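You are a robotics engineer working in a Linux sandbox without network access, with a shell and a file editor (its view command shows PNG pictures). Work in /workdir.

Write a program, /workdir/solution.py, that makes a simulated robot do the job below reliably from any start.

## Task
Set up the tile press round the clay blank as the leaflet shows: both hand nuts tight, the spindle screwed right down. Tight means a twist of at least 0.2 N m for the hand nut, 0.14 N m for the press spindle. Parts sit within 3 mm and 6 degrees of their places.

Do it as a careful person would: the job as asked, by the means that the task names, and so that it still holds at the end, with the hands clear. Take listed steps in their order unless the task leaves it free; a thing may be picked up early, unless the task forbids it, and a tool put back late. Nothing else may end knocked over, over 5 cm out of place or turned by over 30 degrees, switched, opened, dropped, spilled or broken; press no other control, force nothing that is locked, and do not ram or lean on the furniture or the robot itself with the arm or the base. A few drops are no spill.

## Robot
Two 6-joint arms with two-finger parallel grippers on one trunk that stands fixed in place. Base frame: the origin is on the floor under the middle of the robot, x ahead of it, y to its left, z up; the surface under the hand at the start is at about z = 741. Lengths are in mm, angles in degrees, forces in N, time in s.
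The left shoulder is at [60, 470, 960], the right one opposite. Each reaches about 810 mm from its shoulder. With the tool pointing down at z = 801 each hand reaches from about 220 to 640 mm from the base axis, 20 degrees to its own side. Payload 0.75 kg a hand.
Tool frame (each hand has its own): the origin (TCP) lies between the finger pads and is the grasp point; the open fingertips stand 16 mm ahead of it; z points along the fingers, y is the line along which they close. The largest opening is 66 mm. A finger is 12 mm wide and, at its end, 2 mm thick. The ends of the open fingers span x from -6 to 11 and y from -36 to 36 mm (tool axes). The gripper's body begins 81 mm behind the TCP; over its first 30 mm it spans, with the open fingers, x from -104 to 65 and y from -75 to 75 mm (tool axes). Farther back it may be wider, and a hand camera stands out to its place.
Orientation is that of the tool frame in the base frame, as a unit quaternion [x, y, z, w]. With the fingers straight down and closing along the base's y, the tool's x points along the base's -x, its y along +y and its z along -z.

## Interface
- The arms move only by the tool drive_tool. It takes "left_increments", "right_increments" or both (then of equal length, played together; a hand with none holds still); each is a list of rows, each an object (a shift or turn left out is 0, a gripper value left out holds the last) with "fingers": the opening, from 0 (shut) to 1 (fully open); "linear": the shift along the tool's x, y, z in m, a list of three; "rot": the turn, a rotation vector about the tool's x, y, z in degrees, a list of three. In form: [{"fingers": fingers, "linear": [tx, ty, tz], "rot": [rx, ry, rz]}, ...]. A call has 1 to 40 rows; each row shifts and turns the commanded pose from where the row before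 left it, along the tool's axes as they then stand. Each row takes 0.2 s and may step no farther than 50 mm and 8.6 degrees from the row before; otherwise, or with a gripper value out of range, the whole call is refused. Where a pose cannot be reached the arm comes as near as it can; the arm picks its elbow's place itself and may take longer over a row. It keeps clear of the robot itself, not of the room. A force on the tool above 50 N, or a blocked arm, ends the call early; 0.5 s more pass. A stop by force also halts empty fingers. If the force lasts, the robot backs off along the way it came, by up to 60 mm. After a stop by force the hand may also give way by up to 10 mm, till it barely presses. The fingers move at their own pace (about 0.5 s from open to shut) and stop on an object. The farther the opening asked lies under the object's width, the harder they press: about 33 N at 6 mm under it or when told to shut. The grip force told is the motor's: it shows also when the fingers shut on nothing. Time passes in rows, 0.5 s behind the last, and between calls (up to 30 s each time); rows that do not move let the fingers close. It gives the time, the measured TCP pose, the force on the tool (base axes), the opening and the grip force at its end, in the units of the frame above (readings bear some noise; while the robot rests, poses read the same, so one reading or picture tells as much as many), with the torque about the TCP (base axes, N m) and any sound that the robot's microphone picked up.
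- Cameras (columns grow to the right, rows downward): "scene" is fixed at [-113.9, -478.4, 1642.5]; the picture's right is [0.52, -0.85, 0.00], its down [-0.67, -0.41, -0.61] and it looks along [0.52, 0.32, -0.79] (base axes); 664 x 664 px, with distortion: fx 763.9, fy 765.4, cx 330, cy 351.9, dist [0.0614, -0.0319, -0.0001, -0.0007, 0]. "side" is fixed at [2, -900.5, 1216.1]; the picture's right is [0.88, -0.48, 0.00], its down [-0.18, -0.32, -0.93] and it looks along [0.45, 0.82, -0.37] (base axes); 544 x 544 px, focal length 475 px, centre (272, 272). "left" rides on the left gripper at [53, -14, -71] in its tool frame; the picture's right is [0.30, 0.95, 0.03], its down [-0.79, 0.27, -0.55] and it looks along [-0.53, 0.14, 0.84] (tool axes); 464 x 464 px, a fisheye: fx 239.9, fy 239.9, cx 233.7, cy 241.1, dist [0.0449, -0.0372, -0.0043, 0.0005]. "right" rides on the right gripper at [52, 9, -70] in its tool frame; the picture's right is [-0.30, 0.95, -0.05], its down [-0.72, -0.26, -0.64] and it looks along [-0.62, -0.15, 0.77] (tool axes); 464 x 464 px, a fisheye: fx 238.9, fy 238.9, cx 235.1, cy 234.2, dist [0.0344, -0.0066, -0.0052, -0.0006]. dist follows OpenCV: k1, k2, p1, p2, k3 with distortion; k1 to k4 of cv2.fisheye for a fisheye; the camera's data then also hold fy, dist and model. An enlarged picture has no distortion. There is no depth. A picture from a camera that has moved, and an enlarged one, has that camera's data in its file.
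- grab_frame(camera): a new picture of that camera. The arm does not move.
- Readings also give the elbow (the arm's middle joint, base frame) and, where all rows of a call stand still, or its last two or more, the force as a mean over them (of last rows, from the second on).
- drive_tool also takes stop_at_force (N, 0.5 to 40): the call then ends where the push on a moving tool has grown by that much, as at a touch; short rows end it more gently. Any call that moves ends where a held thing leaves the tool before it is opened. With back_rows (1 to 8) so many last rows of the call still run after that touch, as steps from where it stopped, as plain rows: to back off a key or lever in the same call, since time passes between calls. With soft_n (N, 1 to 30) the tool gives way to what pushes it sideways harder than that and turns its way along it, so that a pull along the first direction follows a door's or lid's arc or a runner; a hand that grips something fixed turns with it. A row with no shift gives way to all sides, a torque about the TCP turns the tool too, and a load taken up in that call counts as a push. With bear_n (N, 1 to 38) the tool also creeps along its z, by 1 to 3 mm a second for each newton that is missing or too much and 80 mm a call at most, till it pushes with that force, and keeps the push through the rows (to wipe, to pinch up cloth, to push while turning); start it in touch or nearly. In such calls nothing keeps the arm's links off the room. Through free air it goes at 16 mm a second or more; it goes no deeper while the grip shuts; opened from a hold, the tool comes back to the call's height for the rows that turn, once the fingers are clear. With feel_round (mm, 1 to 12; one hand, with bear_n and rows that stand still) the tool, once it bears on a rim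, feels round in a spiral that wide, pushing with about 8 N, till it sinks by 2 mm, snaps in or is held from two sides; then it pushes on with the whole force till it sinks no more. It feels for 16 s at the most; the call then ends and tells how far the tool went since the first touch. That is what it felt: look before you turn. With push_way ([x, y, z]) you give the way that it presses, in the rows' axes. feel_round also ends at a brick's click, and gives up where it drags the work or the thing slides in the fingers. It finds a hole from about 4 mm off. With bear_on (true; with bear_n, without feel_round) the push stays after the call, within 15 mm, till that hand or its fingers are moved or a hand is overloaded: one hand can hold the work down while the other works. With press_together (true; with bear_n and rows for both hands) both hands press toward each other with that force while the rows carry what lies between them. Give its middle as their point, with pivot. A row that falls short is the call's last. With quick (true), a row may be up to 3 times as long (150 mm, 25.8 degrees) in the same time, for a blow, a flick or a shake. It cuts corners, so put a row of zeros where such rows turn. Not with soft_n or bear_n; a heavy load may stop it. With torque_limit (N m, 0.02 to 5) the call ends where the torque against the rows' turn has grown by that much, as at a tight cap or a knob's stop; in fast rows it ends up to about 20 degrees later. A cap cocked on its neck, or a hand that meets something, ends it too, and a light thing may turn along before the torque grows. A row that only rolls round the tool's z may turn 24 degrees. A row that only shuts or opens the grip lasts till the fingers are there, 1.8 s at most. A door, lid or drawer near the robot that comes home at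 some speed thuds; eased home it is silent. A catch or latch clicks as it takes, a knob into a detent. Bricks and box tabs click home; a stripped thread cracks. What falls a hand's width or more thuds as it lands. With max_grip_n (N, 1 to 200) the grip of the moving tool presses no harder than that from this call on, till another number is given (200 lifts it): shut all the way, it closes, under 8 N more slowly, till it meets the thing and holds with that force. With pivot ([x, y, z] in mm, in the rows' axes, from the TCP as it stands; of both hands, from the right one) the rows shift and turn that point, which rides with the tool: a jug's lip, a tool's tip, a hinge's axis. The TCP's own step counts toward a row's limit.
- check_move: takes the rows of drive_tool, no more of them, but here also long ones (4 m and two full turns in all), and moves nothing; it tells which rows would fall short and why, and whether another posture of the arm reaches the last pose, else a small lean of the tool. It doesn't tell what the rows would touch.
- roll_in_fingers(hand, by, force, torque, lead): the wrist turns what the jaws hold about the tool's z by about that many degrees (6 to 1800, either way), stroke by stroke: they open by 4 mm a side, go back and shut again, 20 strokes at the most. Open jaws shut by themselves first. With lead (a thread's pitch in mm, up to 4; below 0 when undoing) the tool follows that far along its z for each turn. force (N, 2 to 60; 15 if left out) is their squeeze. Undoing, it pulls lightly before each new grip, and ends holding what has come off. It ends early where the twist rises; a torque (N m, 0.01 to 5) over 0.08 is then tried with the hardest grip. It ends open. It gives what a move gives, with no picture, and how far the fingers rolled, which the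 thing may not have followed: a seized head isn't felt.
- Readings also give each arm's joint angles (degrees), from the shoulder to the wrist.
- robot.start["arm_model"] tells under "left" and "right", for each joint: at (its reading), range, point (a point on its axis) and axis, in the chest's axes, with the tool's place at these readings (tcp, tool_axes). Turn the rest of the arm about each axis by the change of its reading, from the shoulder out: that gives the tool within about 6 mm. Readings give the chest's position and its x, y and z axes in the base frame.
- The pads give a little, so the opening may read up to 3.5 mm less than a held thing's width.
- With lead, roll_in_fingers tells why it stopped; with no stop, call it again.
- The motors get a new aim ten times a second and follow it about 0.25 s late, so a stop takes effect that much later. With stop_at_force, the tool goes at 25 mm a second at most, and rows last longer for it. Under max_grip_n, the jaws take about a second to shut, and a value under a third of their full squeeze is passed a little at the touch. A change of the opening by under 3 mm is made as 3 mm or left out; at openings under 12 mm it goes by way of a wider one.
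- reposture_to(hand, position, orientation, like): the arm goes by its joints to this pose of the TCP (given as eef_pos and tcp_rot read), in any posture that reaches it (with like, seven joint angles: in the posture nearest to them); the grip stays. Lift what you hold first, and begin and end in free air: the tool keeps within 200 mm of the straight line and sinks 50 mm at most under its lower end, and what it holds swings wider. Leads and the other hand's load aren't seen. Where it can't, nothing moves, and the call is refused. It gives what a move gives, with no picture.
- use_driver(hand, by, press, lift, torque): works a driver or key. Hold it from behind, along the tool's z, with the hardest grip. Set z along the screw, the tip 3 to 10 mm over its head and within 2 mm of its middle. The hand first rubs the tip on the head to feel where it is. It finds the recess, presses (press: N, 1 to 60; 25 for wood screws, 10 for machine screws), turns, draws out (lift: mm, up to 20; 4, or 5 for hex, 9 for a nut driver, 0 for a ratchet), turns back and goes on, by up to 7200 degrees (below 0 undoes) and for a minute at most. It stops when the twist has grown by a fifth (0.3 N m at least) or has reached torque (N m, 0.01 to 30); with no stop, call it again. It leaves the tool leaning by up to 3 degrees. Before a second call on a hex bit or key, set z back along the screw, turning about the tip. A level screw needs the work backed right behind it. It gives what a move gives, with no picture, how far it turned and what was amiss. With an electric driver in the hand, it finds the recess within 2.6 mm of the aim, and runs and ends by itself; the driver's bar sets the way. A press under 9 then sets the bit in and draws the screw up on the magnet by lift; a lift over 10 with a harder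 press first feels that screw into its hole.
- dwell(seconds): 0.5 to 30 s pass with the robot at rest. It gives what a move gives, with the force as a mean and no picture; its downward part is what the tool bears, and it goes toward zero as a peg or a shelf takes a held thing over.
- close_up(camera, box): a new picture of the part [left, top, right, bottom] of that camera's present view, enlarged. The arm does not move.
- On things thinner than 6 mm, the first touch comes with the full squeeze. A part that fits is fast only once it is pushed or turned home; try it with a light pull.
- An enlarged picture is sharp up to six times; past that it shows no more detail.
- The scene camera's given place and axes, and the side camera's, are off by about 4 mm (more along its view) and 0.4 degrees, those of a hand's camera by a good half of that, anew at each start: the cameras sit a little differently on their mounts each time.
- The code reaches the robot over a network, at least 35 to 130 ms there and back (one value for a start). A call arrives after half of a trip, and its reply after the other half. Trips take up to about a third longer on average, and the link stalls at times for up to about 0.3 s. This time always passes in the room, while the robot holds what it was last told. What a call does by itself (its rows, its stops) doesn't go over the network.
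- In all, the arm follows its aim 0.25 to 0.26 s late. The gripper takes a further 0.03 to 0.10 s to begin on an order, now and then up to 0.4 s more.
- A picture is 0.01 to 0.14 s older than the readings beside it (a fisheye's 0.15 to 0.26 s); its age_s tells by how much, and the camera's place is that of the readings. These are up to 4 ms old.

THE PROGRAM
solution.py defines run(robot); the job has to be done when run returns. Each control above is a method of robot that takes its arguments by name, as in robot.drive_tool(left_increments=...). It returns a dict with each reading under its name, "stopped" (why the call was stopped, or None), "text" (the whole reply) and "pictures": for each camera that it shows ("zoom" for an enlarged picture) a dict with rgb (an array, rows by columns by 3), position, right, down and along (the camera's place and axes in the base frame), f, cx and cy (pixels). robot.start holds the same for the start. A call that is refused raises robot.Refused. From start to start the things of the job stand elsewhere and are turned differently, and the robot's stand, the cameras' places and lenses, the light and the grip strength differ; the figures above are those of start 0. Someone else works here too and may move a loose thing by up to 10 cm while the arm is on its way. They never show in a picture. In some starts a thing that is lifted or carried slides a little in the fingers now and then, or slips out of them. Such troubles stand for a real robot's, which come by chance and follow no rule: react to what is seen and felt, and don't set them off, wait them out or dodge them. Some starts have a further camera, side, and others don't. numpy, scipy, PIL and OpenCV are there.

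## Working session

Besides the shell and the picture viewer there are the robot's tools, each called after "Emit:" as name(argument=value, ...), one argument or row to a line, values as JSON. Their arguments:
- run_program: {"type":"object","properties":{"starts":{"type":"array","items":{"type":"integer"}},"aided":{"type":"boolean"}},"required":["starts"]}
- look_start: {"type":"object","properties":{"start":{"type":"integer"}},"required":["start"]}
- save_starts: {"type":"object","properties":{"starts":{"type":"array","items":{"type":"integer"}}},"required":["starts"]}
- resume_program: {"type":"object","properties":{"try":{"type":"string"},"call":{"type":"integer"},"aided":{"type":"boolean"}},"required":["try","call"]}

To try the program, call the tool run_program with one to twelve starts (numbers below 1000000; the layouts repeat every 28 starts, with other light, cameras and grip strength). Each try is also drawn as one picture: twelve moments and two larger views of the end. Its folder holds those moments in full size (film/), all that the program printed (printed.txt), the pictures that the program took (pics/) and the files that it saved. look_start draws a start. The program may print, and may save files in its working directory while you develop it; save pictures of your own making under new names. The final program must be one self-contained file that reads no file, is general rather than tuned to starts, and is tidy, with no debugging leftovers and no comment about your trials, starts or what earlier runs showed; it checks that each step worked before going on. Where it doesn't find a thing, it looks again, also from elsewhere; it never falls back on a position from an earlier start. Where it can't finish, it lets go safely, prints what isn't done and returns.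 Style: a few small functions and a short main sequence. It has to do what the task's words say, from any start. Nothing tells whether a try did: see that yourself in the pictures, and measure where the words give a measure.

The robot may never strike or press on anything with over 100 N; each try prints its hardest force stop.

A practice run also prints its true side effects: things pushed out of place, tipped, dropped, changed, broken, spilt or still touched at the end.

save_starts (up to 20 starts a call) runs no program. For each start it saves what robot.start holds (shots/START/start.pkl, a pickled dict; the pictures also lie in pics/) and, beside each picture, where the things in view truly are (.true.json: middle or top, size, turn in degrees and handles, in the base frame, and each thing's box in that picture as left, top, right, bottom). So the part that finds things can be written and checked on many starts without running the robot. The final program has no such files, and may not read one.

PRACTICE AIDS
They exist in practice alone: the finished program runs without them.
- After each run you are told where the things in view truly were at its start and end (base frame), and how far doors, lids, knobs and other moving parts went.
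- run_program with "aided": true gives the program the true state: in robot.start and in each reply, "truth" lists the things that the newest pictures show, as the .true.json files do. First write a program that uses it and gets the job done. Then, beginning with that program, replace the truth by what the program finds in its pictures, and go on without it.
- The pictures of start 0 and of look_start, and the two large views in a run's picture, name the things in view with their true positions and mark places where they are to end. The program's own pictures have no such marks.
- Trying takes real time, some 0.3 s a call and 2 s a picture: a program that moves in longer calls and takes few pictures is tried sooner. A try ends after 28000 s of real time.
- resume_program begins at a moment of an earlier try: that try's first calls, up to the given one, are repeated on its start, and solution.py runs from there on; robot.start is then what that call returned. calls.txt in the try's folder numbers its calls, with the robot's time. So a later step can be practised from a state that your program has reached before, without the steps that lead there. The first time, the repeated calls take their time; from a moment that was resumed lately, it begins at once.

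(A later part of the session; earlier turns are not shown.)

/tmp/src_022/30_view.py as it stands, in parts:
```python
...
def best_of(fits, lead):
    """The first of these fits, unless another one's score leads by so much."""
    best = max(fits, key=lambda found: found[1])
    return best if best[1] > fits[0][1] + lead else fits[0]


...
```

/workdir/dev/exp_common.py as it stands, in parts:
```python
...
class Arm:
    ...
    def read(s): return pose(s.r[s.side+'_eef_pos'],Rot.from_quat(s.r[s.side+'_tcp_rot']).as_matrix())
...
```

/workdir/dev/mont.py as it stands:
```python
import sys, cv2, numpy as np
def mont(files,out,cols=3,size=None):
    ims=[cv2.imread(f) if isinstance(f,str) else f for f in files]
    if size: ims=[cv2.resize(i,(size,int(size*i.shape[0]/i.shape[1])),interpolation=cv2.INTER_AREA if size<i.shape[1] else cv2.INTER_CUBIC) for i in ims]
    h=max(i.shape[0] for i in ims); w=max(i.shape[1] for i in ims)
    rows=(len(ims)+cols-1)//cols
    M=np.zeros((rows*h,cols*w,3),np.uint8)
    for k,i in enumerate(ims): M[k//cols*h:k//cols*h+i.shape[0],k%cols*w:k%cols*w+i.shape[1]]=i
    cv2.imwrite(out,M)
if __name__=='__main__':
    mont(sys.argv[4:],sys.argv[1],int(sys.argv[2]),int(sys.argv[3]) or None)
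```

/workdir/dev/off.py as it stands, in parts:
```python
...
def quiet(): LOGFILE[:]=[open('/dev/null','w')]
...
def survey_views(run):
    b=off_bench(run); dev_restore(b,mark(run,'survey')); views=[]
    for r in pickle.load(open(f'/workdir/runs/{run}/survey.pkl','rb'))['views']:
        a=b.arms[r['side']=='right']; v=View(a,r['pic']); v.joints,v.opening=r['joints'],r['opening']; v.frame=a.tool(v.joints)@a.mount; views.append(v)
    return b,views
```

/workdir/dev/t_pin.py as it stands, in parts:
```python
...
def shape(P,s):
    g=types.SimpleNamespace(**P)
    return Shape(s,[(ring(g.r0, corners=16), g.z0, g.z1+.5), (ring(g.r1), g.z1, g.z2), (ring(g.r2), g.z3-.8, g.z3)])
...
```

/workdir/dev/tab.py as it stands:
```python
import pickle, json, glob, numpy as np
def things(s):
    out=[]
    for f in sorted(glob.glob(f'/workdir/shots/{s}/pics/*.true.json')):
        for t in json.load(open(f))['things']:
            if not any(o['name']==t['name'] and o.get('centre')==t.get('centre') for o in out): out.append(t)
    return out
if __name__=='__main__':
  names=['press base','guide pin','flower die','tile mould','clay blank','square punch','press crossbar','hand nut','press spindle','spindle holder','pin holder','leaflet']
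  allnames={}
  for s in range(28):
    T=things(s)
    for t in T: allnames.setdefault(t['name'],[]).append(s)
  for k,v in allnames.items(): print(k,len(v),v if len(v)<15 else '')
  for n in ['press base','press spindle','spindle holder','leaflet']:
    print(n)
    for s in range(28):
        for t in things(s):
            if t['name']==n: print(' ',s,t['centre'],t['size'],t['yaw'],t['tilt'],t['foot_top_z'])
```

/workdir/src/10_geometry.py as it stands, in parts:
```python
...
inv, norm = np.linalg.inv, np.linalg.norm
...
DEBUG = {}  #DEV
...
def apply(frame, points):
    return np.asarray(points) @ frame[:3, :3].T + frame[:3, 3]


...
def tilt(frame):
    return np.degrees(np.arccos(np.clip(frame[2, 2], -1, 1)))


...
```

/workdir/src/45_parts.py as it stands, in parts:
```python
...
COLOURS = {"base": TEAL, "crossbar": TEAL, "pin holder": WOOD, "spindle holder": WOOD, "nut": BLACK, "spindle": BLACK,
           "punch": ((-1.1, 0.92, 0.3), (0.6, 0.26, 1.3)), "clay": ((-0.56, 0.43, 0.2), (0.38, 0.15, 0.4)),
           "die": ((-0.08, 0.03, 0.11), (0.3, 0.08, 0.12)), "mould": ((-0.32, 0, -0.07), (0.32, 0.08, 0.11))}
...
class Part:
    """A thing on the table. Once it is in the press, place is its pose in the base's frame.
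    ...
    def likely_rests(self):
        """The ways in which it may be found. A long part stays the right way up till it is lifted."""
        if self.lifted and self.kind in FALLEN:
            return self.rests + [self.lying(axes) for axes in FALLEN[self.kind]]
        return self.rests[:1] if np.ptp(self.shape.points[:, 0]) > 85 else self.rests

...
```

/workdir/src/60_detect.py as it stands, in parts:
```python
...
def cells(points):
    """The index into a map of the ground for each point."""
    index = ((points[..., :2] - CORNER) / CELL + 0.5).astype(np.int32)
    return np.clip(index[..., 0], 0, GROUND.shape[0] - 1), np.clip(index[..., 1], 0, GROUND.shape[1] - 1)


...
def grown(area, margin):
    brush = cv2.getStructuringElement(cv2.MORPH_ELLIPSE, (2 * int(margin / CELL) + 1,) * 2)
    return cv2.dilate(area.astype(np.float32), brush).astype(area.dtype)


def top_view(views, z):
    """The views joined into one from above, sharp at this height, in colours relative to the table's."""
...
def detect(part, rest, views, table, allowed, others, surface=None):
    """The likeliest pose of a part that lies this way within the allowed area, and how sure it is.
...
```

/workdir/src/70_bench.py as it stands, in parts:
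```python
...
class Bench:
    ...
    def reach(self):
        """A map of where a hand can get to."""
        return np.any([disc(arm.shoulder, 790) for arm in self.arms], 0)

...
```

```bash
cd /workdir; cat src/70_bench.py; ps aux | grep python | head
```

```text
# ---------------------------------------------------------------- the workbench

# Where the left hand looks from: place, turn about the upright, lean about x and y. The right hand mirrors it.
LOOKOUTS = [(330, 300, 990, 0, 0, 0), (520, 320, 990, 40, 0, -12), (500, 200, 960, -150, 0, 0), (520, 40, 980, -70, -18, -18),
            (400, 90, 940, -90, 0, 0), (300, 40, 980, 30, -15, 12), (400, 200, 930, 100, 10, -18)]
LOOSE = ["base", "crossbar", "punch", "mould", "pin holder", "clay", "spindle holder", "die", "nut", "nut", "spindle"]
SURE = 0.38
STAND_FRONT, STAND_TOP = 180, 835


def lookouts(arm, twist=0):
    for x, y, z, yaw, roll, pitch in LOOKOUTS:
        yield pose((x, y * arm.sign, z), turn((roll * arm.sign, pitch, 0))) @ spin(yaw * arm.sign + twist) @ DOWN


def around(points, margin):
    return (points[::5, None] + box(*[(-margin, margin)] * 2, [0])).reshape(-1, 3)


def members_of(group):
    """The shapes of a group of parts, each with its pose from the leading one."""
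    return [(part.shape, inv(group[0].frame) @ part.frame) for part in group]


class Bench:
    """All that is known of the table and the things on it."""

    def __init__(self, robot):
        self.robot, self.arms = robot, [Arm(robot, side) for side in ("left", "right")]
        self.parts, self.table, self.scale, self.chance = [], NOMINAL_TABLE, 0.96, np.random.default_rng(0)
        self.area, self.clutter = np.ones(GROUND.shape[:2], bool), np.full(GROUND.shape[:2], 135, np.float32)

    def all(self, kind):
        return [part for part in self.parts if part.kind == kind]

    @property
    def base(self):
        return self.parts[0]

    def stand(self, margin):
        """A map of how high the robot's own stand rises over the table."""
        return np.float32((STAND_TOP + margin - self.table) * (GROUND[..., 0] < STAND_FRONT + margin))

    def heights(self, skip=(), below=np.inf):
        """A map of how high things stand over the table."""
        result = np.maximum(self.clutter, self.stand(0))
        for part in self.parts:
            for piece in part.shape.pieces if part not in skip else []:
                corners = apply(part.frame, piece)
                height = np.float32(corners[:, 2].max() - self.table)
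                result = np.maximum(result, footprint(corners) * height * (height < below))
        return result

    def reach(self):
        """A map of where a hand can get to."""
        return np.any([disc(arm.shoulder, 790) for arm in self.arms], 0)

    def solids(self, skip=()):
        return [solid for part in self.parts if part not in skip for solid in part.solids]

    def travel(self, arm, goal):
        """Takes the hand and its load up, across over all that is in the way, and down to the goal."""
        other = self.arms[arm is self.arms[0]]
        if norm(gap(goal, arm.rest_pose())) > 1 and norm(gap(other.rest_pose(), other.tool())[:3]) > 40:
            self.travel(other, other.rest_pose())
        points = arm.hand_points(float(arm.value("opening")))
        if arm.load:
            points = np.r_[points, apply(arm.hold, arm.load.shape.points)]
        start, goal = arm.tool(), arm.within_reach(goal)
        route, heights = arm.route(start, goal), grown(self.heights([arm.load]), 24) + self.table + 20
        levels = np.array([f[2, 3] + (heights[cells(apply(f, points))] - apply(f, points)[:, 2]).max() for f in route])
        levels[[0, -1]] = np.maximum(levels[[0, -1]], (start[2, 3], goal[2, 3]))
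        steps = np.maximum(abs(np.subtract.outer(*[np.arange(len(route))] * 2)) - 1, 0)
        levels = (levels - 16 * steps).max(1)
        levels = np.minimum(np.maximum.accumulate(levels), np.maximum.accumulate(levels[::-1])[::-1])
        route = [shift(z=z - frame[2, 3]) @ frame for z, frame in zip(levels, route)]
        arm.go(straight(start, route[0], 22) + route[1:] + straight(route[-1], goal, 18))

    def tour(self, twist=0):
        """Pictures of the whole table from both hands."""
        views = []
        for arm in self.arms:
            for frame in lookouts(arm, twist):
                if arm.leeway(frame) > 0:
                    self.travel(arm, frame)
                    views.append(arm.look())
                    arm.calibrated = arm.calibrated or calibrate_camera(arm.look(apply(arm.tool(), FINGERTIPS)))
        DEBUG.get("tour", lambda v: None)(views)  #DEV
        return views

    def survey(self):
        """Calibrates the arms and finds all things, with further tours till all are found."""
        views = []
        for twist, least in ((0, SURE), (60, 0.85 * SURE), (-60, 0.65 * SURE)):
            views += self.tour(twist)
            self.table = calibrate_arms(self.arms, views)
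            top = top_view(views, self.table)
            self.area = table_area(top)
            for _ in range(3):
                self.scale, self.table = measure_scale(self.find_all(LOOSE[:2], views, 0), views)
            found = self.find_all(LOOSE, views, least)
            if sum(part.kind != "spindle holder" for part in found) == len(LOOSE) - 1:
                return self.take_stock(found, top)
        raise Trouble("not all parts of the press were found")

    def find_all(self, kinds, views, least):
        """Those of these things that the views show."""
        found, area = [], grown(self.area, 4) & self.reach()
        for kind in kinds:
            part = Part(kind, self.scale)
            sightings = [detect(part, rest, views, self.table, area, found) for rest in part.likely_rests()]
            part.frame, score = best_of(sightings, 0.08)
            log("found", kind, score)  #DEV
            found += [part] * bool(score > least)
        return found

    def take_stock(self, found, top):
        """Notes the parts, the pins in their holder, and whatever else lies on the table."""
        self.parts = found
        holder = self.all("pin holder")[0]
        self.parts += [Part("pin", self.scale, holder.frame @ pose(self.scale * place)) for place in PINS_IN_HOLDER]
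        strange = self.area & ((abs(top[..., 1:]).max(2) > 0.16) | (top[..., 0] < -1.0))
        for part in self.parts:
            strange &= ~grown(footprint(part.points), 22)
        strange = ~grown(~grown(~grown(~strange, 8), 60), 50)
        self.clutter = np.float32(50 * strange)

    def group(self, part):
        """The parts that are fitted to a picture as one with this one, the leading one first."""
        if part is self.base or part.place is not None:
            return [self.base] + [other for other in self.parts if other.place is not None]
        rack = self.all("pin holder") + [pin for pin in self.all("pin") if "taken from" not in pin.nests]
        return rack if part in rack else [part]

    def locate(self, view, part, reach=12):
        """Brings the pose of a part on the table, and of those that go with it, up to date. Tells how sure it is."""
        group = self.group(part)
        if view.arm.load:
            view.arm.load.frame = view.tool @ view.arm.hold
        lead, members, blockers = group[0], members_of(group), self.solids(group)
        guesses = [lead.frame] + ([settle_on_table(lead, [view], lead.frame, reach, blockers)[0]] if reach else [])
        slack = (10, 10, 0.6 if view.arm.load else 3, 0.3, 0.3, 10)
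        frame, score = best_of([fit([view], members, levelled(guess), slack, 2.5, blockers) for guess in guesses], 0.03)
        if lead.kind == "pin":
            score *= 1.5
        elif len(group) == 1:
            depths = [pose(step * unit(lead.middle - view.eye)) @ frame for step in (-12, -7, 7, 12)]
            frame, score = best_of([(frame, score)] + [fit([view], members, guess, slack, 2.5, blockers) for guess in depths], 0.09)
        log("locate", part.kind, score, gap(frame, lead.frame))  #DEV
        snap("locate " + part.kind, view, (members, frame, blockers))  #DEV
        if score > SURE:
            for other, (_, local) in zip(group, members):
                other.frame = frame @ local
        return score

    def watch_press(self, view, reach=12):
        if self.locate(view, self.base, reach) < 0.75 * SURE:
            raise Trouble("the press is not where it was", self.base)

    def overlook(self, point):
        """Two pictures of the surroundings of a point, from the nearer hand."""
        arm, views = self.arms[bool(point[1] < 0)], []
        way = (point - arm.shoulder)[:2]
        above = pose((*arm.shoulder[:2] + unit(way) * np.clip(norm(way), 300, 570), self.table + 200))
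        arm.grip(WIDE_OPEN)
        for side in (-1, 1):
            self.travel(arm, above @ spin(heading(way) + 40 * side) @ spin(8, Y) @ DOWN @ shift(45))
            views.append(arm.look())
        return views

    def seek(self, part, views, radius, unknown=()):
        """The likeliest pose of a part within this radius of where it was, and how sure it is.
        Unknown are further parts whose poses can't be relied on."""
        others = [other for other in self.parts if other not in [*self.group(part), *unknown]]
        allowed = self.area & disc(part.middle, radius) & self.reach()
        surface = self.table - grown(-self.heights(self.group(part), 45 if part.kind == "pin" else 65), 2)
        nests = [*part.nests.values(), *(self.base.frame @ berth for berth in part.berths)]
        if part.kind == "pin":
            return self.seek_pin(part, views, nests, others, surface, allowed)
        found = [detect(part, rest, views, self.table, allowed, others) for rest in part.likely_rests()]
        if part is self.base:
            found += [self.weigh(part, views, found[0][0] @ twin) for twin in part.twins]
        elif max(score for _, score in found) < 1.8 * SURE:
            found += [detect(part, rest, views, self.table, allowed, others, surface) for rest in part.likely_rests()]
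        found += [(nest, 0.9 * self.weigh(part, views, nest)[1] * colour_match(part, views, nest)) for nest in nests]
        log("search", part.kind, radius, np.array([(tilt(f), s) for f, s in found]).ravel())  #DEV
        cluttered = grown(self.clutter, 10) > 0
        return best_of([(frame, score * (0.8 if cluttered[cells(frame[:3, 3])] else 1)) for frame, score in found], 0.06)

    def seek_pin(self, pin, views, nests, others, surface, allowed):
        """The likeliest pose of a fallen pin: in a hole, on its end or lying."""
        frame, score = self.weigh(pin, views, standing_pin(pin, views[:2], surface))
        found = [(nest, 1.1 * self.weigh(pin, views, nest)[1]) for nest in nests] + [(frame, 0.85 * score)]
        found = [(frame, score * (not empty_hole(views, frame))) for frame, score in found]
        found += lying_pins(pin, views, others, surface, allowed)
        log("search", pin.kind, len(views), np.array([(tilt(f), s) for f, s in found]).ravel())  #DEV
        return best_of([(frame, score * pin.credit(frame)) for frame, score in found], 0)

    def weigh(self, part, views, frame):
        """Fits a part and those that go with it to the views, close to this pose."""
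        near, blockers = facing(views, frame[:3, 3]), self.solids(self.group(part))
        return fit(near, members_of(self.group(part)), frame, (2, 2, 2, 0.5, 0.5, 10), 3, blockers) if near else (frame, 0.0)

    def note(self, lead, frame):
        """Notes the new pose of a part, and with it those of its group."""
        alike = [frame @ twin for twin in lead.twins] if tilt(frame) < 6 else [frame]
        change = min(alike, key=lambda found: norm(gap(found, lead.frame)[3:])) @ inv(lead.frame)
        for part in self.group(lead):
            part.frame = change @ part.frame
            self.clutter *= ~grown(footprint(part.points), 30)

    def check_neighbours(self, lead, views):
        """Finds the other things again that have been moved, as far as the views show. Gives those that remain in doubt."""
        doubtful = []
        for other in dict.fromkeys(self.group(part)[0] for part in self.parts):
            unmoved = self.weigh(other, views, other.frame)[1]
            if other is not lead and 0 < unmoved < SURE and min(norm((view.eye - other.middle)[:2]) for view in views) < 280:
                frame, score = self.seek(other, views, 110, self.group(lead))
                log("neighbour", other.kind, unmoved, score, gap(frame, other.frame))  #DEV
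                if score > max(1.2 * SURE, unmoved + 0.2):
                    self.note(other, frame)
                elif other is not self.base:
                    doubtful.append(other)
        return doubtful

    def check_spot(self, part, frame):
        """Looks whether all is as it was round the pose that a part is to be moved to."""
        views, before = self.overlook(frame[:3, 3]), grown(self.heights() > 0, 6)
        DEBUG.get("searched", lambda *a: None)(self, part, views)  #DEV
        self.check_neighbours(part, views)
        if self.heights()[~before].any():
            raise Trouble(f"something has been moved where the {part.kind} is to go")

    def search(self, part):
        """Finds a part again that is not where it was thought to be: first nearby, then on the whole table."""
        lead, views = self.group(part)[0], self.overlook(part.middle)
        DEBUG.get("searched", lambda *a: None)(self, part, views)  #DEV
        for view in views:
            if part.berths and norm((view.eye - self.base.middle)[:2]) < 200:
                self.locate(view, self.base)
        frame, score = self.seek(lead, views, 170, self.check_neighbours(lead, views))
        if score < 1.3 * SURE:
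            views += self.tour()
            DEBUG.get("searched", lambda *a: None)(self, part, views)  #DEV
            frame, score = best_of([(frame, score), self.seek(lead, views, 2000, self.check_neighbours(lead, views))], 0.08)
        if score < 0.8 * SURE:
            raise Lost(f"the {part.kind} is not to be found lying so that it can be used")
        snap("search", views[0], (lead.alone, frame, []))  #DEV
        self.note(lead, frame)
        if frame is lead.nests.get("taken from"):
            del lead.nests["taken from"]
agent    20134  0.0  0.0   4320  2632 ?        S    19:52   0:00 grep python
```

```bash
cd /workdir; cat /tmp/tdet.py; sleep 45; cat /tmp/o0 /tmp/o1 | sort -k5 -n | head -8; echo; cat /tmp/o0 /tmp/o1 | sort -k3 -n | head -8; git log --oneline 2>/dev/null | head -3; grep -n '"punch": ((' old/final_052.py
```

```text
exec(open('/workdir/dev/off.py').read()); quiet()
D=pickle.load(open(f'/tmp/col{sys.argv[1]}.pkl','rb'))
for run in dict.fromkeys(d[0] for d in D):
    b,views=survey_views(run); views=[v for v in views if v.fisheye is not None][:14]; out=[]
    for kind in('punch','clay'):
        k=[p.kind for p in b.parts].index(kind); true=b.parts[k].middle if run+kind!='052_start202punch' else np.array([642,-109,748])
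        p=Part(kind,b.scale); DEBUG['cand']=[]
        f,s=best_of([detect(p,r,views,b.table,grown(b.area,4)&b.reach(),b.parts[:k]) for r in p.likely_rests()],0.08)
        false=max([c[2] for c in DEBUG['cand'] if norm((apply(c[1],p.shape.middle)-true)[:2])>30],default=0)
        out+=[norm((apply(f,p.shape.middle)-true)[:2]),s,false]
    print(run,*np.round(out,2),flush=True)
022_start12 0.0 0.74 0.0 0.0 0.75 0.6
022_start18 0.0 0.79 0.0 0.0 0.78 0.41
022_start26 0.0 0.76 0.0 0.0 0.72 0.36
022_start9 0.0 0.75 0.0 0.0 0.83 0.31
024_start55 0.0 0.75 0.0 0.0 0.79 0.4
025_start1 0.0 0.71 0.0 0.0 0.7 0.35
025_start10 0.0 0.62 0.0 0.0 0.62 0.4
025_start13 0.35 0.68 0.0 0.0 0.7 0.38

025_start10 0.0 0.62 0.0 0.0 0.62 0.4
042_start132 0.0 0.62 0.31 0.0 0.46 0.32
043_start146 0.0 0.62 0.29 0.0 0.76 0.39
042_start136 0.0 0.63 0.0 0.09 0.63 0.47
034_start109 0.0 0.64 0.0 0.0 0.81 0.42
030_start100 0.01 0.65 0.0 0.0 0.71 0.43
030_start115 0.0 0.65 0.0 0.23 0.8 0.41
034_start108 0.09 0.65 0.0 0.0 0.63 0.41
589:           "punch": ((-1, 0.92, 0.1), (0.4, 0.28, 0.5)), "clay": ((-0.5, 0.42, 0.15), (0.3, 0.16, 0.25)),
```

```bash
cd /workdir; cat src/85_base.py src/88_press.py src/90_main.py
```

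```text
# ---------------------------------------------------------------- bringing the base within reach
# Places and directions on the table are complex numbers here. Pulled by a post, the base follows like a trailer.

TRAIL, DRAG_STEP, DRAG_STEPS = 165.0, 10.0, 13
DRAG_WAYS = np.exp(1j * np.radians(ROUND))
PLATE = np.ravel(np.linspace(-100, 100, 11)[:, None] + 1j * np.linspace(-50, 50, 5))


def flat(vector):
    return complex(*vector[:2])


def spatial(places):
    return np.stack([np.real(places), np.imag(places), 0 * np.real(places)], -1)


def base_pose(bench, centre, axis):
    return shift(centre.real, centre.imag, bench.table) @ spin(np.angle(axis, deg=True))


def strain(bench, centres, axes):
    """How hard it is, with the base standing so, to reach its threads with an upright hand and to bring it the pins."""
    spots = np.multiply.outer(axes, [POSTS[0], 0, POSTS[1]]) * bench.scale + centres[..., None]
    spans = np.array([abs(spots - flat(arm.shoulder)) + [0, 8, 0] for arm in bench.arms])
    fetching = [max(abs(flat(pin.middle - arm.shoulder)) for pin in bench.all("pin")) < 660 for arm in bench.arms]
    span, pins = spans.min(0).max(-1), spans[fetching][..., 1].min(0, initial=999)
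    return np.maximum(span - 500, 0) / 70 + np.clip(span - 540, 0, 20) / 30 + 10 * (span > 560) + np.clip(pins - 580, 0, 100) / 25


def dragged(bench, centres, axes):
    """The base's centre and axis at each step of a drag in each direction, by the post that its axis points to."""
    posts, axes, steps = (centres + axes * POSTS[1] * bench.scale)[:, None], axes[:, None], []
    for _ in range(DRAG_STEPS):
        posts, axes = posts + DRAG_STEP * DRAG_WAYS, np.exp(1j * np.angle(axes * TRAIL * bench.scale + DRAG_STEP * DRAG_WAYS))
        steps.append((posts - axes * POSTS[1] * bench.scale, axes))
    return np.stack(steps, -1)


def plan_drags(bench, loose):
    """The drags, each as the base's poses on its way, that bring it within reach past the fewest loose parts."""
    room = clearance(bench.area & (bench.heights([bench.base] + loose) == 0))
    tight = np.clip(1 - room / 25, 0, 1) ** 2
    tags = sum(grown(footprint(part.points), 14).astype(np.uint8) << k for k, part in enumerate(loose))
    centres, axes = np.array([flat(bench.base.middle)]), np.array([flat(bench.base.frame[:, 0])])
    costs, met, plans, best = np.zeros(1), np.zeros(1, np.uint8), [[]], (strain(bench, centres, axes)[0], [])
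    for _ in range(4):
        centres, axes, costs, met, plans = np.tile(centres, 2), np.r_[axes, -axes], np.tile(costs, 2), np.tile(met, 2), plans * 2
        ways = dragged(bench, centres, axes)
        under = cells(spatial(np.complex64(ways[0, ..., None] + ways[1, ..., None] * PLATE * bench.scale)))
        pushed = (DRAG_WAYS / axes[:, None]).real < -0.3
        costs = (costs[:, None] + 1 + NEVER * pushed)[..., None] + np.cumsum(0.02 + tight[under].sum(-1) / 2, -1)
        met = met[:, None, None] | np.bitwise_or.accumulate(np.bitwise_or.reduce(tags[under], -1), -1)
        totals = costs + np.unpackbits(met[..., None], -1).sum(-1) + strain(bench, *ways)
        order = np.argsort(totals, None)
        coarse = np.c_[(ways[0].ravel() / 20).round(), (2 * ways[1].ravel() ** 2).round()][order]
        keep = np.unravel_index(order[np.sort(np.unique(coarse, axis=0, return_index=True)[1])[:80]], totals.shape)
        plans = [plans[i] + [np.c_[(centres[i], axes[i]), ways[:, i, j, :k + 1]].T] for i, j, k in zip(*keep)]
        centres, axes, costs, met = ways[0][keep], ways[1][keep], costs[keep], met[keep]
        best = min(best, (totals.min(), plans[0]), key=lambda found: found[0])
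    log("drags", best[0], [len(way) - 1 for way in best[1]])  #DEV
    return [[base_pose(bench, *state) for state in way] for way in best[1]]


def drag_grasp(bench, post, pull):
    """The arm and the grasp that suit best to pull the base by the post at this place."""
    grasps, widths, _ = bench.base.grasps(bench.arms[0])
    tools, maps = bench.base.frame @ grasps, crowding(bench, bench.base)
    slippery = (1 - (tools[:, :3, 1] @ unit(pull)) ** 2) * np.where(leaning(tools) < 28, 6, 1)
    stages = [shift(z=60)] + [pose(pull * share) for share in (0, 0.5, 1)]
    costs = np.array([sum(pose_costs(bench, arm, stage @ tools, opening_for(widths[0]), maps) for stage in stages)
                      for arm in bench.arms])
    costs += slippery + NEVER * (norm((tools[:, :3, 3] - post)[:, :2], axis=1) > 40)
    arm, number = np.unravel_index(costs.argmin(), costs.shape)
    log("drag grasp", costs.min(), arm, "lean", leaning(tools[number]), "along", tools[number, :3, 1] @ unit(pull), pull)  #DEV
    if costs.min() >= NEVER:
        raise Lost("no hand can pull the base within reach")
    return bench.arms[arm], grasps[number]


def drag_base(bench, base, way):
    """Pulls the base along a way by one of its posts, unless it no longer stands where that way begins.
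    The more the hand lags, the farther ahead it aims and the more weight it takes off the table."""
    if min(norm(gap(way[0] @ twin, base.frame)) for twin in base.twins) > 15:
        return
    bench.check_spot(base, way[-1])
    post, end = (apply(frame, X * POSTS[1] * bench.scale) for frame in (way[0], way[-1]))
    pull = end - post + 3 * unit(end - post)
    arm, grasp = drag_grasp(bench, post, pull)
    reach_for(bench, arm, base, grasp, 36)
    if arm.grip(0) < 8:
        raise Trouble("the fingers did not get hold of the post")
    log("post", arm.value("opening"))  #DEV
    start = aim = arm.tool()
    with suppress(Stopped):
        for share in (0.3, 0.65, 1):
            lag = gap(aim, arm.tool())[:3] * [1, 1, 0]
            before, aim = aim, pose(pull * share + (unit(lag) + Z / 2) * min(norm(lag), 45)) @ start
            arm.follow(straight(before, aim, 4))
    log("dragged", gap(arm.tool(), start), arm.value("opening"), arm.value("ft_force"))  #DEV
    arm.line(arm.tool())
    arm.bear(2, 1.5)
    log("set down", gap(arm.tool(), start), arm.value("ft_force"))  #DEV
    let_go(arm, 115)
    base.frame = way[-1]
    bench.search(base)
    log("drag error", gap(base.frame, way[-1]), "turn", gap(way[-1], way[0])[5])  #DEV


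def hemmed_in(bench, part, frame):
    """Whether no hand could take the part with the base standing in this pose."""
    before, bench.base.frame = bench.base.frame, frame
    cost = grasp_costs(bench, part, [part.frame]).min()
    bench.base.frame = before
    return cost > grasp_costs(bench, part, [part.frame]).min() + 1


def bring_base_within_reach(bench):
    """Drags the base to where an upright hand can turn its nuts and spindle, and first clears the way."""
    loose = [part for part in bench.parts[1:] if part.kind in GRIPS and part.kind != "pin"]
    for _ in range(16):
        drags = plan_drags(bench, loose)
        if not drags:
            return
        swept = np.any([footprint(apply(frame, bench.base.shape.points)) for way in drags for frame in way[1:]], 0)
        blocking = [part for part in loose if grown(swept, 12)[cells(part.points)].any() or hemmed_in(bench, part, drags[-1][-1])]
        if blocking:
            handiest = min(blocking, key=lambda part: grasp_costs(bench, part, [part.frame]).min())
            persist(set_aside, bench, handiest, grown(swept, 30))
        else:
            persist(drag_base, bench, bench.base, drags[0])
    raise Lost("the base does not come within reach")


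# ---------------------------------------------------------------- putting parts into the press

CLAY_DROP, AMPLE_TWIST, FULL_TWIST = 13.7, 0.34, 0.4
# A thread's pitch, the part's height once it is screwed down, and the twist in N m at which it is tight.
THREADS = {"nut": (1.25, 111.3, 0.2), "spindle": (1.5, 74.5, 0.14)}


def seat_costs(bench, part, places, depth):
    """How awkward each grasp is at these places in the press. The camera is to see the base and the spindle's tip,
    the punch wants an upright hand, and the elbow is to stay bent: a stretched arm jerks."""
    grasps, _, firm = part.grasps(bench.arms[0])
    tools = places[:, None] @ grasps
    outward = np.maximum(tools[:, None, :, 0, 0] * np.sign(places[0, 0, 3]), 0)
    aslant = abs(np.degrees(np.arcsin(grasps[:, 2, 0])) + 22) * (part.kind == "spindle")
    aslant += np.maximum(leaning(grasps) - 22, 0) * (part.kind == "punch")
    above = (bench.base.frame @ shift(z=depth + 10) @ tools).reshape(-1, 4, 4)
    elbows = np.stack([arm.solve(above)[:, 2].reshape(len(places), -1) for arm in bench.arms], 1)
    stretch = np.interp(elbows, (30, 45, 60), (3, 0.8, 0))
    return grasp_costs(bench, part, bench.base.frame @ places) + NEVER * ~firm + 0.3 * outward + 0.1 * aslant + stretch


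def press_home(bench, arm, place, depth, gently):
    """Lets the load down into its fit; where it lands on the rim, feels round for the fit, unless it is to be done gently.
    The crossbar is also swayed, for one end may be on its stud before the other. Tells whether the load went in."""
    home, sway = min(3.5, 0.3 * depth), [(12, {"seconds": 7, "sway": 2.5})] * (arm.load.kind == "crossbar")
    for reach, options in [(0, {"seconds": depth / 13 + 1.6})] + [*sway, (12, {"feel_round": 4}), *sway] * (not gently):
        arm.bear(3.5 if gently else 5, **options)
        log("felt", options, gap(inv(bench.base.frame) @ arm.tool() @ arm.hold, place), arm.value("ft_force"), DEBUG["said"](arm))  #DEV
        bench.locate(arm.look(), bench.base, reach)
        miss = gap(inv(bench.base.frame) @ arm.tool() @ arm.hold, place)
        log("seen", miss)  #DEV
        if miss[2] < home and norm(miss[:2]) < 8:
            return True
        home = np.clip(miss[2] - 2, home, 4.5)
    return False


def true_base(bench, view):
    """The base's pose by its own edges alone, for the parts in the press have play."""
    bench.watch_press(view)
    return fit([view], bench.base.alone, bench.base.frame, (3, 3, 3, 1, 1, 3), 2, bench.solids([bench.base]))[0]


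def sight(bench, arm, above):
    """Comes to this pose above the press and measures the load against it. The crossbar is held aside for that, since
    it would hide the base."""
    long = arm.load.kind == "crossbar"
    bench.travel(arm, above @ shift(y=45 * arm.sign * long))
    if not measure_hold(arm):
        raise Trouble(f"the {arm.load.kind} has shifted in the fingers")
    if long:
        bench.note(bench.base, true_base(bench, arm.look()))
    else:
        bench.watch_press(arm.look())


def insert(bench, arm, place, depth):
    """Brings the load down to its place in the press, through a fit that begins depth above it.
    It aims a little short, since the soft arm stretches as it presses; the last attempts aim to either side.
    The punch is tried gently at first, so as not to shove the mould and the clay off their middle.
    A crossbar that has not gone in is levelled as it is drawn off, or it would wedge."""
    def goal(height):
        return bench.base.frame @ shift(z=height) @ place @ inv(arm.hold)

    inward = unit((arm.shoulder - goal(0)[:3, 3]) * [1, 1, 0])
    for short in (0.7, 0, 3.3, -2.7):
        sight(bench, arm, goal(depth + 25))
        arm.lower(pose(short * inward) @ goal(depth + 6), 0.7)
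        log("lined", depth, gap(inv(bench.base.frame) @ arm.tool() @ arm.hold, place), arm.value("ft_force"))  #DEV
        if arm.load.kind == "clay":
            fingertips = apply(goal(0), arm.hand_points(40))[:, 2].min()
            return arm.line(goal(bench.all("mould")[0].points[:, 2].max() + 2 - fingertips), 4)
        if press_home(bench, arm, place, depth, arm.load.kind == "punch" and abs(short) < 1):
            return
        if arm.load.kind == "crossbar" and measure_hold(arm):
            arm.line(goal(depth + 3), 1.5)
        arm.rise(goal(depth + 25)[2, 3] - arm.tool()[2, 3], 5)
    raise Trouble(f"the {arm.load.kind} does not go in")


def handier_way(bench, pin):
    """The pose of a pin with that end for its top from which a hand can take it more easily."""
    ways = [pin.frame, pin.frame @ pose(2 * pin.shape.middle) @ spin(180, Y)]
    costs = grasp_costs(bench, pin, ways) + np.interp(leaning(pin.grasps(bench.arms[0])[0]), (45, 60, 65), (0, 0.5, 4))
    return ways[costs.min((1, 2)).argmin()]


def mount(bench, part, x, z, entry):
    """Puts a part in its place in the press. The fingers can't follow the clay into the mould: it slides the last bit."""
    seats = pose(bench.scale * (X * x + Z * z)) @ np.array(part.twins)
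    drop = bench.scale * CLAY_DROP * (part.kind == "clay")
    places, depth = shift(z=drop) @ seats, bench.scale * (entry - z) - drop
    fell_in, goal = norm(apply(bench.base.frame @ seats[0], part.shape.middle) - part.middle) < 6, 0
    if part.kind == "pin" and tilt(part.frame) > 30:
        part.frame = handier_way(bench, part)
    if not fell_in:
        arm, goal = fetch(bench, part, bench.base.frame @ places, seat_costs(bench, part, places, depth))
        against_post = pose(bench.scale * (X * x + Z * entry)) @ spin(36 * np.sign(x), Y)
        part.berths = [seats[goal]] + [against_post] * (part.kind == "pin")
        insert(bench, arm, places[goal], depth)
        let_go(arm)
    part.place, part.frame = seats[goal], bench.base.frame @ seats[goal]


def nearer_hand(bench, part):
    return min(bench.arms, key=lambda arm: norm(arm.tool()[:3, 3] - part.middle))


def check_seat(bench, part):
    """Looks whether a part sits in its place in the press."""
    view = nearer_hand(bench, part).look()
    bench.locate(view, bench.base, 6)
    frame, score = fit([view], part.alone, part.frame, (2, 2, 3, 2, 2, 10), 3, bench.solids([part]))
    log("mounted", part.kind, score, gap(frame, part.frame))  #DEV
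    snap("mounted", view, (part.alone, frame, bench.solids([part])))  #DEV
    if score < 0.5 * SURE or norm(gap(frame, part.frame)[:2]) > 4:
        part.place = None
        raise Trouble(f"the {part.kind} does not sit in its place")


def red_offset(view, punch, place):
    """How far the red of the punch, at the height of the mould's rim, is seen to be off this place."""
    grid = apply(place, ground_grid((-32, -32), (32, 32), 0.25, 5 * punch.scale))
    rgb, seen = view.colours(grid)
    red = np.log((rgb[..., 0] + 30.0) / (rgb[..., 1] + 30.0))
    covered = hidden(grid.reshape(-1, 3), view.eye, placed(punch.shape.solids, place), 0).reshape(red.shape)
    red = np.tanh(6 * red - 3 * np.median(red[seen & covered]) - 3 * np.median(red[seen & ~covered])) * seen
    match = cv2.matchTemplate(np.float32(red), np.float32(covered[20:-20, 20:-20]), cv2.TM_CCORR)
    return place[:2, :2] @ np.subtract(np.unravel_index(match.argmax(), match.shape), 20) * 0.25


def centre_punch(bench, punch):
    """Brings the punch, which has play with the mould, onto the middle by shutting the fingers round it there."""
    arm = nearer_hand(bench, punch)
    grasps, widths, _ = punch.grasps(arm)
    for tolerance in (1.3, 1.5, 1.8, 2.4):
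        view = arm.look()
        off = red_offset(view, punch, true_base(bench, view) @ punch.place)
        log("OFF", arm.side, off)  #DEV
        snap("off", view, (punch.alone, punch.frame, bench.solids([punch])))  #DEV
        if norm(off) < tolerance:
            return
        costs = grasp_costs(bench, punch, [punch.frame])[0] - 3 * abs((punch.frame @ grasps)[:, :2, 1] @ unit(off))
        side, number = np.unravel_index(costs.argmin(), costs.shape)
        arm = bench.arms[side]
        arm.grip(opening_for(widths[number]))
        bench.travel(arm, shift(z=45) @ punch.frame @ grasps[number])
        arm.lower(true_base(bench, arm.look()) @ punch.place @ grasps[number], 0.5)
        arm.grip(0, 14)
        let_go(arm)
    raise Trouble("the punch does not come onto the middle")


# ---------------------------------------------------------------- screwing

def wound_back(arm, part):
    """The upright grasp on a nut or knob that leaves the wrist the longest stroke."""
    grasp = shift(z=GRIPS[part.kind][0][1] * part.scale) @ DOWN @ shift(-0.5, 0, -TIP[2, 3])
    return min((twin @ grasp for twin in part.twins), key=lambda way: (arm.solve(part.frame @ way)[5] - LOW_STOP[5] - 25) % 360)


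def take_knob(bench, arm, part):
    """Winds the wrist back and sets the open fingers round a nut or knob on its thread."""
    grasp = wound_back(arm, part)
    arm.roll(arm.solve(part.frame @ grasp)[5] - arm.joints()[5])
    view = arm.look()
    bench.watch_press(view, 0)
    frame = fit([view], part.alone, part.frame, (1, 1, 1, 0.3, 0.3, 15), 3)[0]
    log("knob", gap(frame, part.frame), "hand", gap(arm.tool(), frame @ grasp))  #DEV
    snap("knob", view, (part.alone, frame, []))  #DEV
    if norm(gap(frame @ grasp, arm.tool())[:3] * [1, 1, 0.7]) > 2:
        arm.lower(frame @ grasp, 1.8)


def stroke(arm):
    """Turns what is between the fingers: lightly while it runs free, then firmly and step by step, till the twist is
    full or falls off as the fingers slip. Gives the highest twist felt."""
    if arm.grip(0, 14) < 15:
        raise Trouble("the fingers hold nothing to turn")
    if arm.roll(HIGH_STOP[5] - 8 - arm.joints()[5], torque_limit=0.12):
        return 0.0
    log("stop", arm.joints()[5], arm.value("wrist_torque"), DEBUG["said"](arm))  #DEV
    arm.grip(0)
    twists = [0.0]
    while max(twists) < FULL_TWIST and len(twists) < 12 and arm.joints()[5] < HIGH_STOP[5] - 3:
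        arm.roll(3)
        twists.append(arm.value("wrist_torque")[2])
        if max(twists) - twists[-1] > np.clip(AMPLE_TWIST - max(twists), 0, 0.1):
            break
    log("twists", np.array(twists), arm.value("opening"), DEBUG["said"](arm))  #DEV
    return max(twists)


def screw(bench, part):
    """Turns a nut or the spindle down its thread till it is tight."""
    pitch, seat, tight = THREADS[part.kind]
    arm = min(bench.arms, key=lambda arm: norm(arm.shoulder - part.middle))
    opening, twist = GRIPS[part.kind][0][3] * part.scale + 15, 0.0
    arm.grip(opening)
    bench.travel(arm, shift(z=30) @ part.frame @ wound_back(arm, part))
    bench.watch_press(arm.look())
    for _ in range(15):
        take_knob(bench, arm, part)
        before, earlier = arm.joints()[5], twist
        twist = stroke(arm)
        turned, left = arm.joints()[5] - before, part.place[2, 3] - seat * part.scale
        log("stroke", turned, left, twist, arm.value("wrist_torque"), arm.value("ft_force"), arm.value("opening"))  #DEV
        part.place = shift(z=-min(pitch * turned / 360, left)) @ part.place @ spin(-turned)
        part.frame = bench.base.frame @ part.place
        arm.grip(opening)
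        if left < 4 and (twist > AMPLE_TWIST or min(twist, earlier) > tight + 0.07):
            return arm.rise(35)
    raise Trouble(f"the {part.kind} does not get tight")


# ---------------------------------------------------------------- the job

# The leaflet's steps: the part, its place along the base, its height there, and the height at which its fit begins.
STEPS = ([("pin", x, PIN_FOOT, PLATE_TOP) for x in HOLES]
         + [("die", 0, 20.8, 53.5), ("mould", 0, 30, 53.5), ("clay", 0, 34, 50), ("punch", 0, 45, 50)]
         + [("crossbar", 0, POST_TOP, STUD_TOP)] + [("nut", x, 119, STUD_TOP) for x in POSTS] + [("spindle", 0, 84.6, 115)])


def assemble(bench, part, *seat):
    """Does one step of the leaflet, or what is left of it."""
    if part.place is None:
        mount(bench, part, *seat)
    check_seat(bench, part)
    if part.kind == "punch":
        centre_punch(bench, part)
    if part.kind in THREADS:
        screw(bench, part)


def run(robot):
    bench, steps = Bench(robot), list(STEPS)
    DEBUG.get("begin", lambda b: None)(bench)  #DEV
    try:
        bench.survey()
        DEBUG["mark"](bench, "survey")  #DEV
        bring_base_within_reach(bench)
        while steps:
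            kind, *seat = steps[0]
            DEBUG["mark"](bench, f"step {len(STEPS) - len(steps)} {kind}")  #DEV
            persist(assemble, bench, next(part for part in bench.all(kind) if part.place is None), *seat)
            steps.pop(0)
        print("The press is set up.")
    except (Trouble, Lost, ValueError, robot.Refused) as trouble:
        print(f"Given up, as {trouble}. Not done: {', '.join(step[0] for step in steps)}.")
        log("GIVEN UP", __import__("traceback").format_exc())  #DEV
    for arm in sorted(bench.arms, key=lambda arm: arm.tool()[2, 3]):
        with suppress(Trouble, robot.Refused):
            empty_hand(bench, arm)
            bench.travel(arm, arm.rest_pose())
```

```bash
cd /workdir; cat /tmp/o0 /tmp/o1 | awk '$2>3 || $5>3' ; cat /tmp/o0 /tmp/o1 | awk '{print $6-$7, $0}' | sort -n | head -8; cat > /tmp/tdet2.py <<'E'
exec(open('/workdir/dev/off.py').read()); quiet()
for run in sys.argv[1:]:
    b,views=survey_views(run); views=[v for v in views if v.fisheye is not None][:14]; out=[]
    for col in (COLOURS['clay'], ((-0.5, 0.42, 0.15), (0.3, 0.16, 0.25))):
        old=COLOURS['clay']; COLOURS['clay']=col
        kind='clay'
        k=[p.kind for p in b.parts].index(kind); true=b.parts[k].middle
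        p=Part(kind,b.scale); DEBUG['cand']=[]
        f,s=best_of([detect(p,r,views,b.table,grown(b.area,4)&b.reach(),b.parts[:k]) for r in p.likely_rests()],0.08)
        print(run)
        for c in sorted(DEBUG['cand'],key=lambda c:-c[2])[:3]:
            m=apply(c[1],p.shape.middle); near=min(b.parts,key=lambda q:norm((q.middle-m)[:2]))
            core=apply(c[1],p.shape.core)
            print('  ',np.round(c[2],2),'hue',np.round(c[3],2),'tilt',round(tilt(c[1])),m.round(),near.kind,round(norm((near.middle-m)[:2])), np.median(top_view(views,core[:,2].max())[cells(core)],0).round(2))
        COLOURS['clay']=old
E
(python /tmp/tdet2.py 044_start160 043_start150 040_start120 > /tmp/p0 & python /tmp/tdet2.py 042_start132 040_start124 044_start153 > /tmp/p1; wait); cat /tmp/p0 /tmp/p1
```

```text
0.04 044_start160 0.0 0.66 0.39 0.0 0.41 0.37
0.11 044_start153 0.25 0.71 0.0 0.83 0.62 0.51
0.13 040_start120 0.03 0.77 0.0 0.0 0.75 0.62
0.13 040_start124 0.36 0.7 0.0 0.67 0.74 0.61
0.13 043_start150 0.13 0.72 0.19 0.31 0.75 0.62
0.14 042_start132 0.0 0.62 0.31 0.0 0.46 0.32
0.15 022_start12 0.0 0.74 0.0 0.0 0.75 0.6
0.15 044_start156 0.0 0.73 0.0 0.0 0.66 0.51
044_start160
   0.41 hue 0.79 tilt 0 [269. 323. 752.] clay 0 [-0.57  0.47 -0.04]
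   0.37 hue 0.67 tilt 90 [381. 526. 766.] die 136 [-0.33  0.24  0.11]
   0.37 hue 0.68 tilt 90 [380. 526. 766.] die 135 [-0.32  0.3   0.12]
044_start160
   0.41 hue 0.66 tilt 0 [269. 323. 752.] clay 0 [-0.57  0.47 -0.04]
   0.41 hue 0.73 tilt 90 [383. 537. 766.] die 147 [-0.04  0.2   0.06]
   0.37 hue 0.71 tilt 90 [381. 526. 766.] die 136 [-0.33  0.24  0.11]
043_start150
   0.75 hue 0.75 tilt 0 [ 359. -137.  752.] clay 0 [-0.47  0.32  0.21]
   0.62 hue 0.94 tilt 90 [659. 538. 769.] mould 275 [-0.27  0.02  0.03]
   0.44 hue 0.82 tilt 90 [578. 450. 768.] mould 160 [-0.83  0.49  0.4 ]
043_start150
   0.75 hue 0.8 tilt 0 [ 359. -137.  752.] clay 0 [-0.47  0.32  0.21]
   0.62 hue 0.8 tilt 90 [659. 538. 769.] mould 275 [-0.27  0.02  0.03]
   0.44 hue 0.56 tilt 90 [578. 450. 768.] mould 160 [-0.83  0.49  0.4 ]
040_start120
   0.75 hue 0.74 tilt 0 [ 335. -173.  739.] clay 0 [-0.7   0.33  0.22]
   0.62 hue 0.71 tilt 90 [529. 576. 754.] mould 268 [-1.04  0.35  0.41]
   0.58 hue 0.7 tilt 90 [530. 577. 754.] mould 269 [-1.03  0.3   0.28]
040_start120
   0.75 hue 0.65 tilt 0 [ 335. -173.  739.] clay 0 [-0.7   0.33  0.22]
   0.52 hue 0.46 tilt 90 [530. 577. 754.] mould 270 [-0.95  0.32  0.38]
   0.38 hue 0.6 tilt 90 [ 332. -159.  754.] clay 15 [-0.6   0.27  0.17]
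042_start132
   0.46 hue 0.79 tilt 0 [259. 323. 750.] clay 0 [-0.56  0.36  0.01]
   0.32 hue 0.73 tilt 90 [482. 534. 763.] mould 198 [-0.61  0.52  0.22]
   0.32 hue 0.65 tilt 90 [482. 534. 763.] mould 198 [-0.62  0.52  0.22]
042_start132
   0.46 hue 0.75 tilt 0 [259. 323. 750.] clay 0 [-0.56  0.36  0.01]
   0.33 hue 0.77 tilt 90 [323. 608. 763.] die 208 [-0.31  0.45  0.18]
   0.29 hue 0.73 tilt 90 [334. 582. 762.] die 182 [-0.23  0.36  0.14]
040_start124
   0.74 hue 0.82 tilt 0 [ 324. -385.  750.] clay 1 [-0.56  0.34  0.23]
   0.61 hue 0.75 tilt 90 [598. 541. 764.] mould 293 [-0.89  0.15  0.12]
   0.44 hue 0.71 tilt 90 [597. 538. 764.] mould 290 [-0.84  0.14  0.08]
040_start124
   0.74 hue 0.8 tilt 0 [ 324. -385.  750.] clay 1 [-0.56  0.34  0.23]
   0.61 hue 0.54 tilt 90 [598. 541. 764.] mould 293 [-0.89  0.15  0.12]
   0.39 hue 0.56 tilt 0 [490. 601. 749.] mould 350 [-0.47  0.36  0.38]
044_start153
   0.62 hue 0.91 tilt 0 [ 518. -277.  735.] clay 1 [-0.47  0.43  0.05]
   0.51 hue 0.72 tilt 90 [312. 447. 751.] nut 222 [-0.23  0.17  0.02]
   0.48 hue 0.68 tilt 90 [312. 441. 751.] nut 217 [-0.5   0.28  0.09]
044_start153
   0.62 hue 0.92 tilt 0 [ 518. -277.  735.] clay 1 [-0.47  0.43  0.05]
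   0.51 hue 0.69 tilt 90 [312. 447. 751.] nut 222 [-0.23  0.17  0.02]
   0.48 hue 0.64 tilt 90 [312. 441. 751.] nut 217 [-0.5   0.28  0.09]
```

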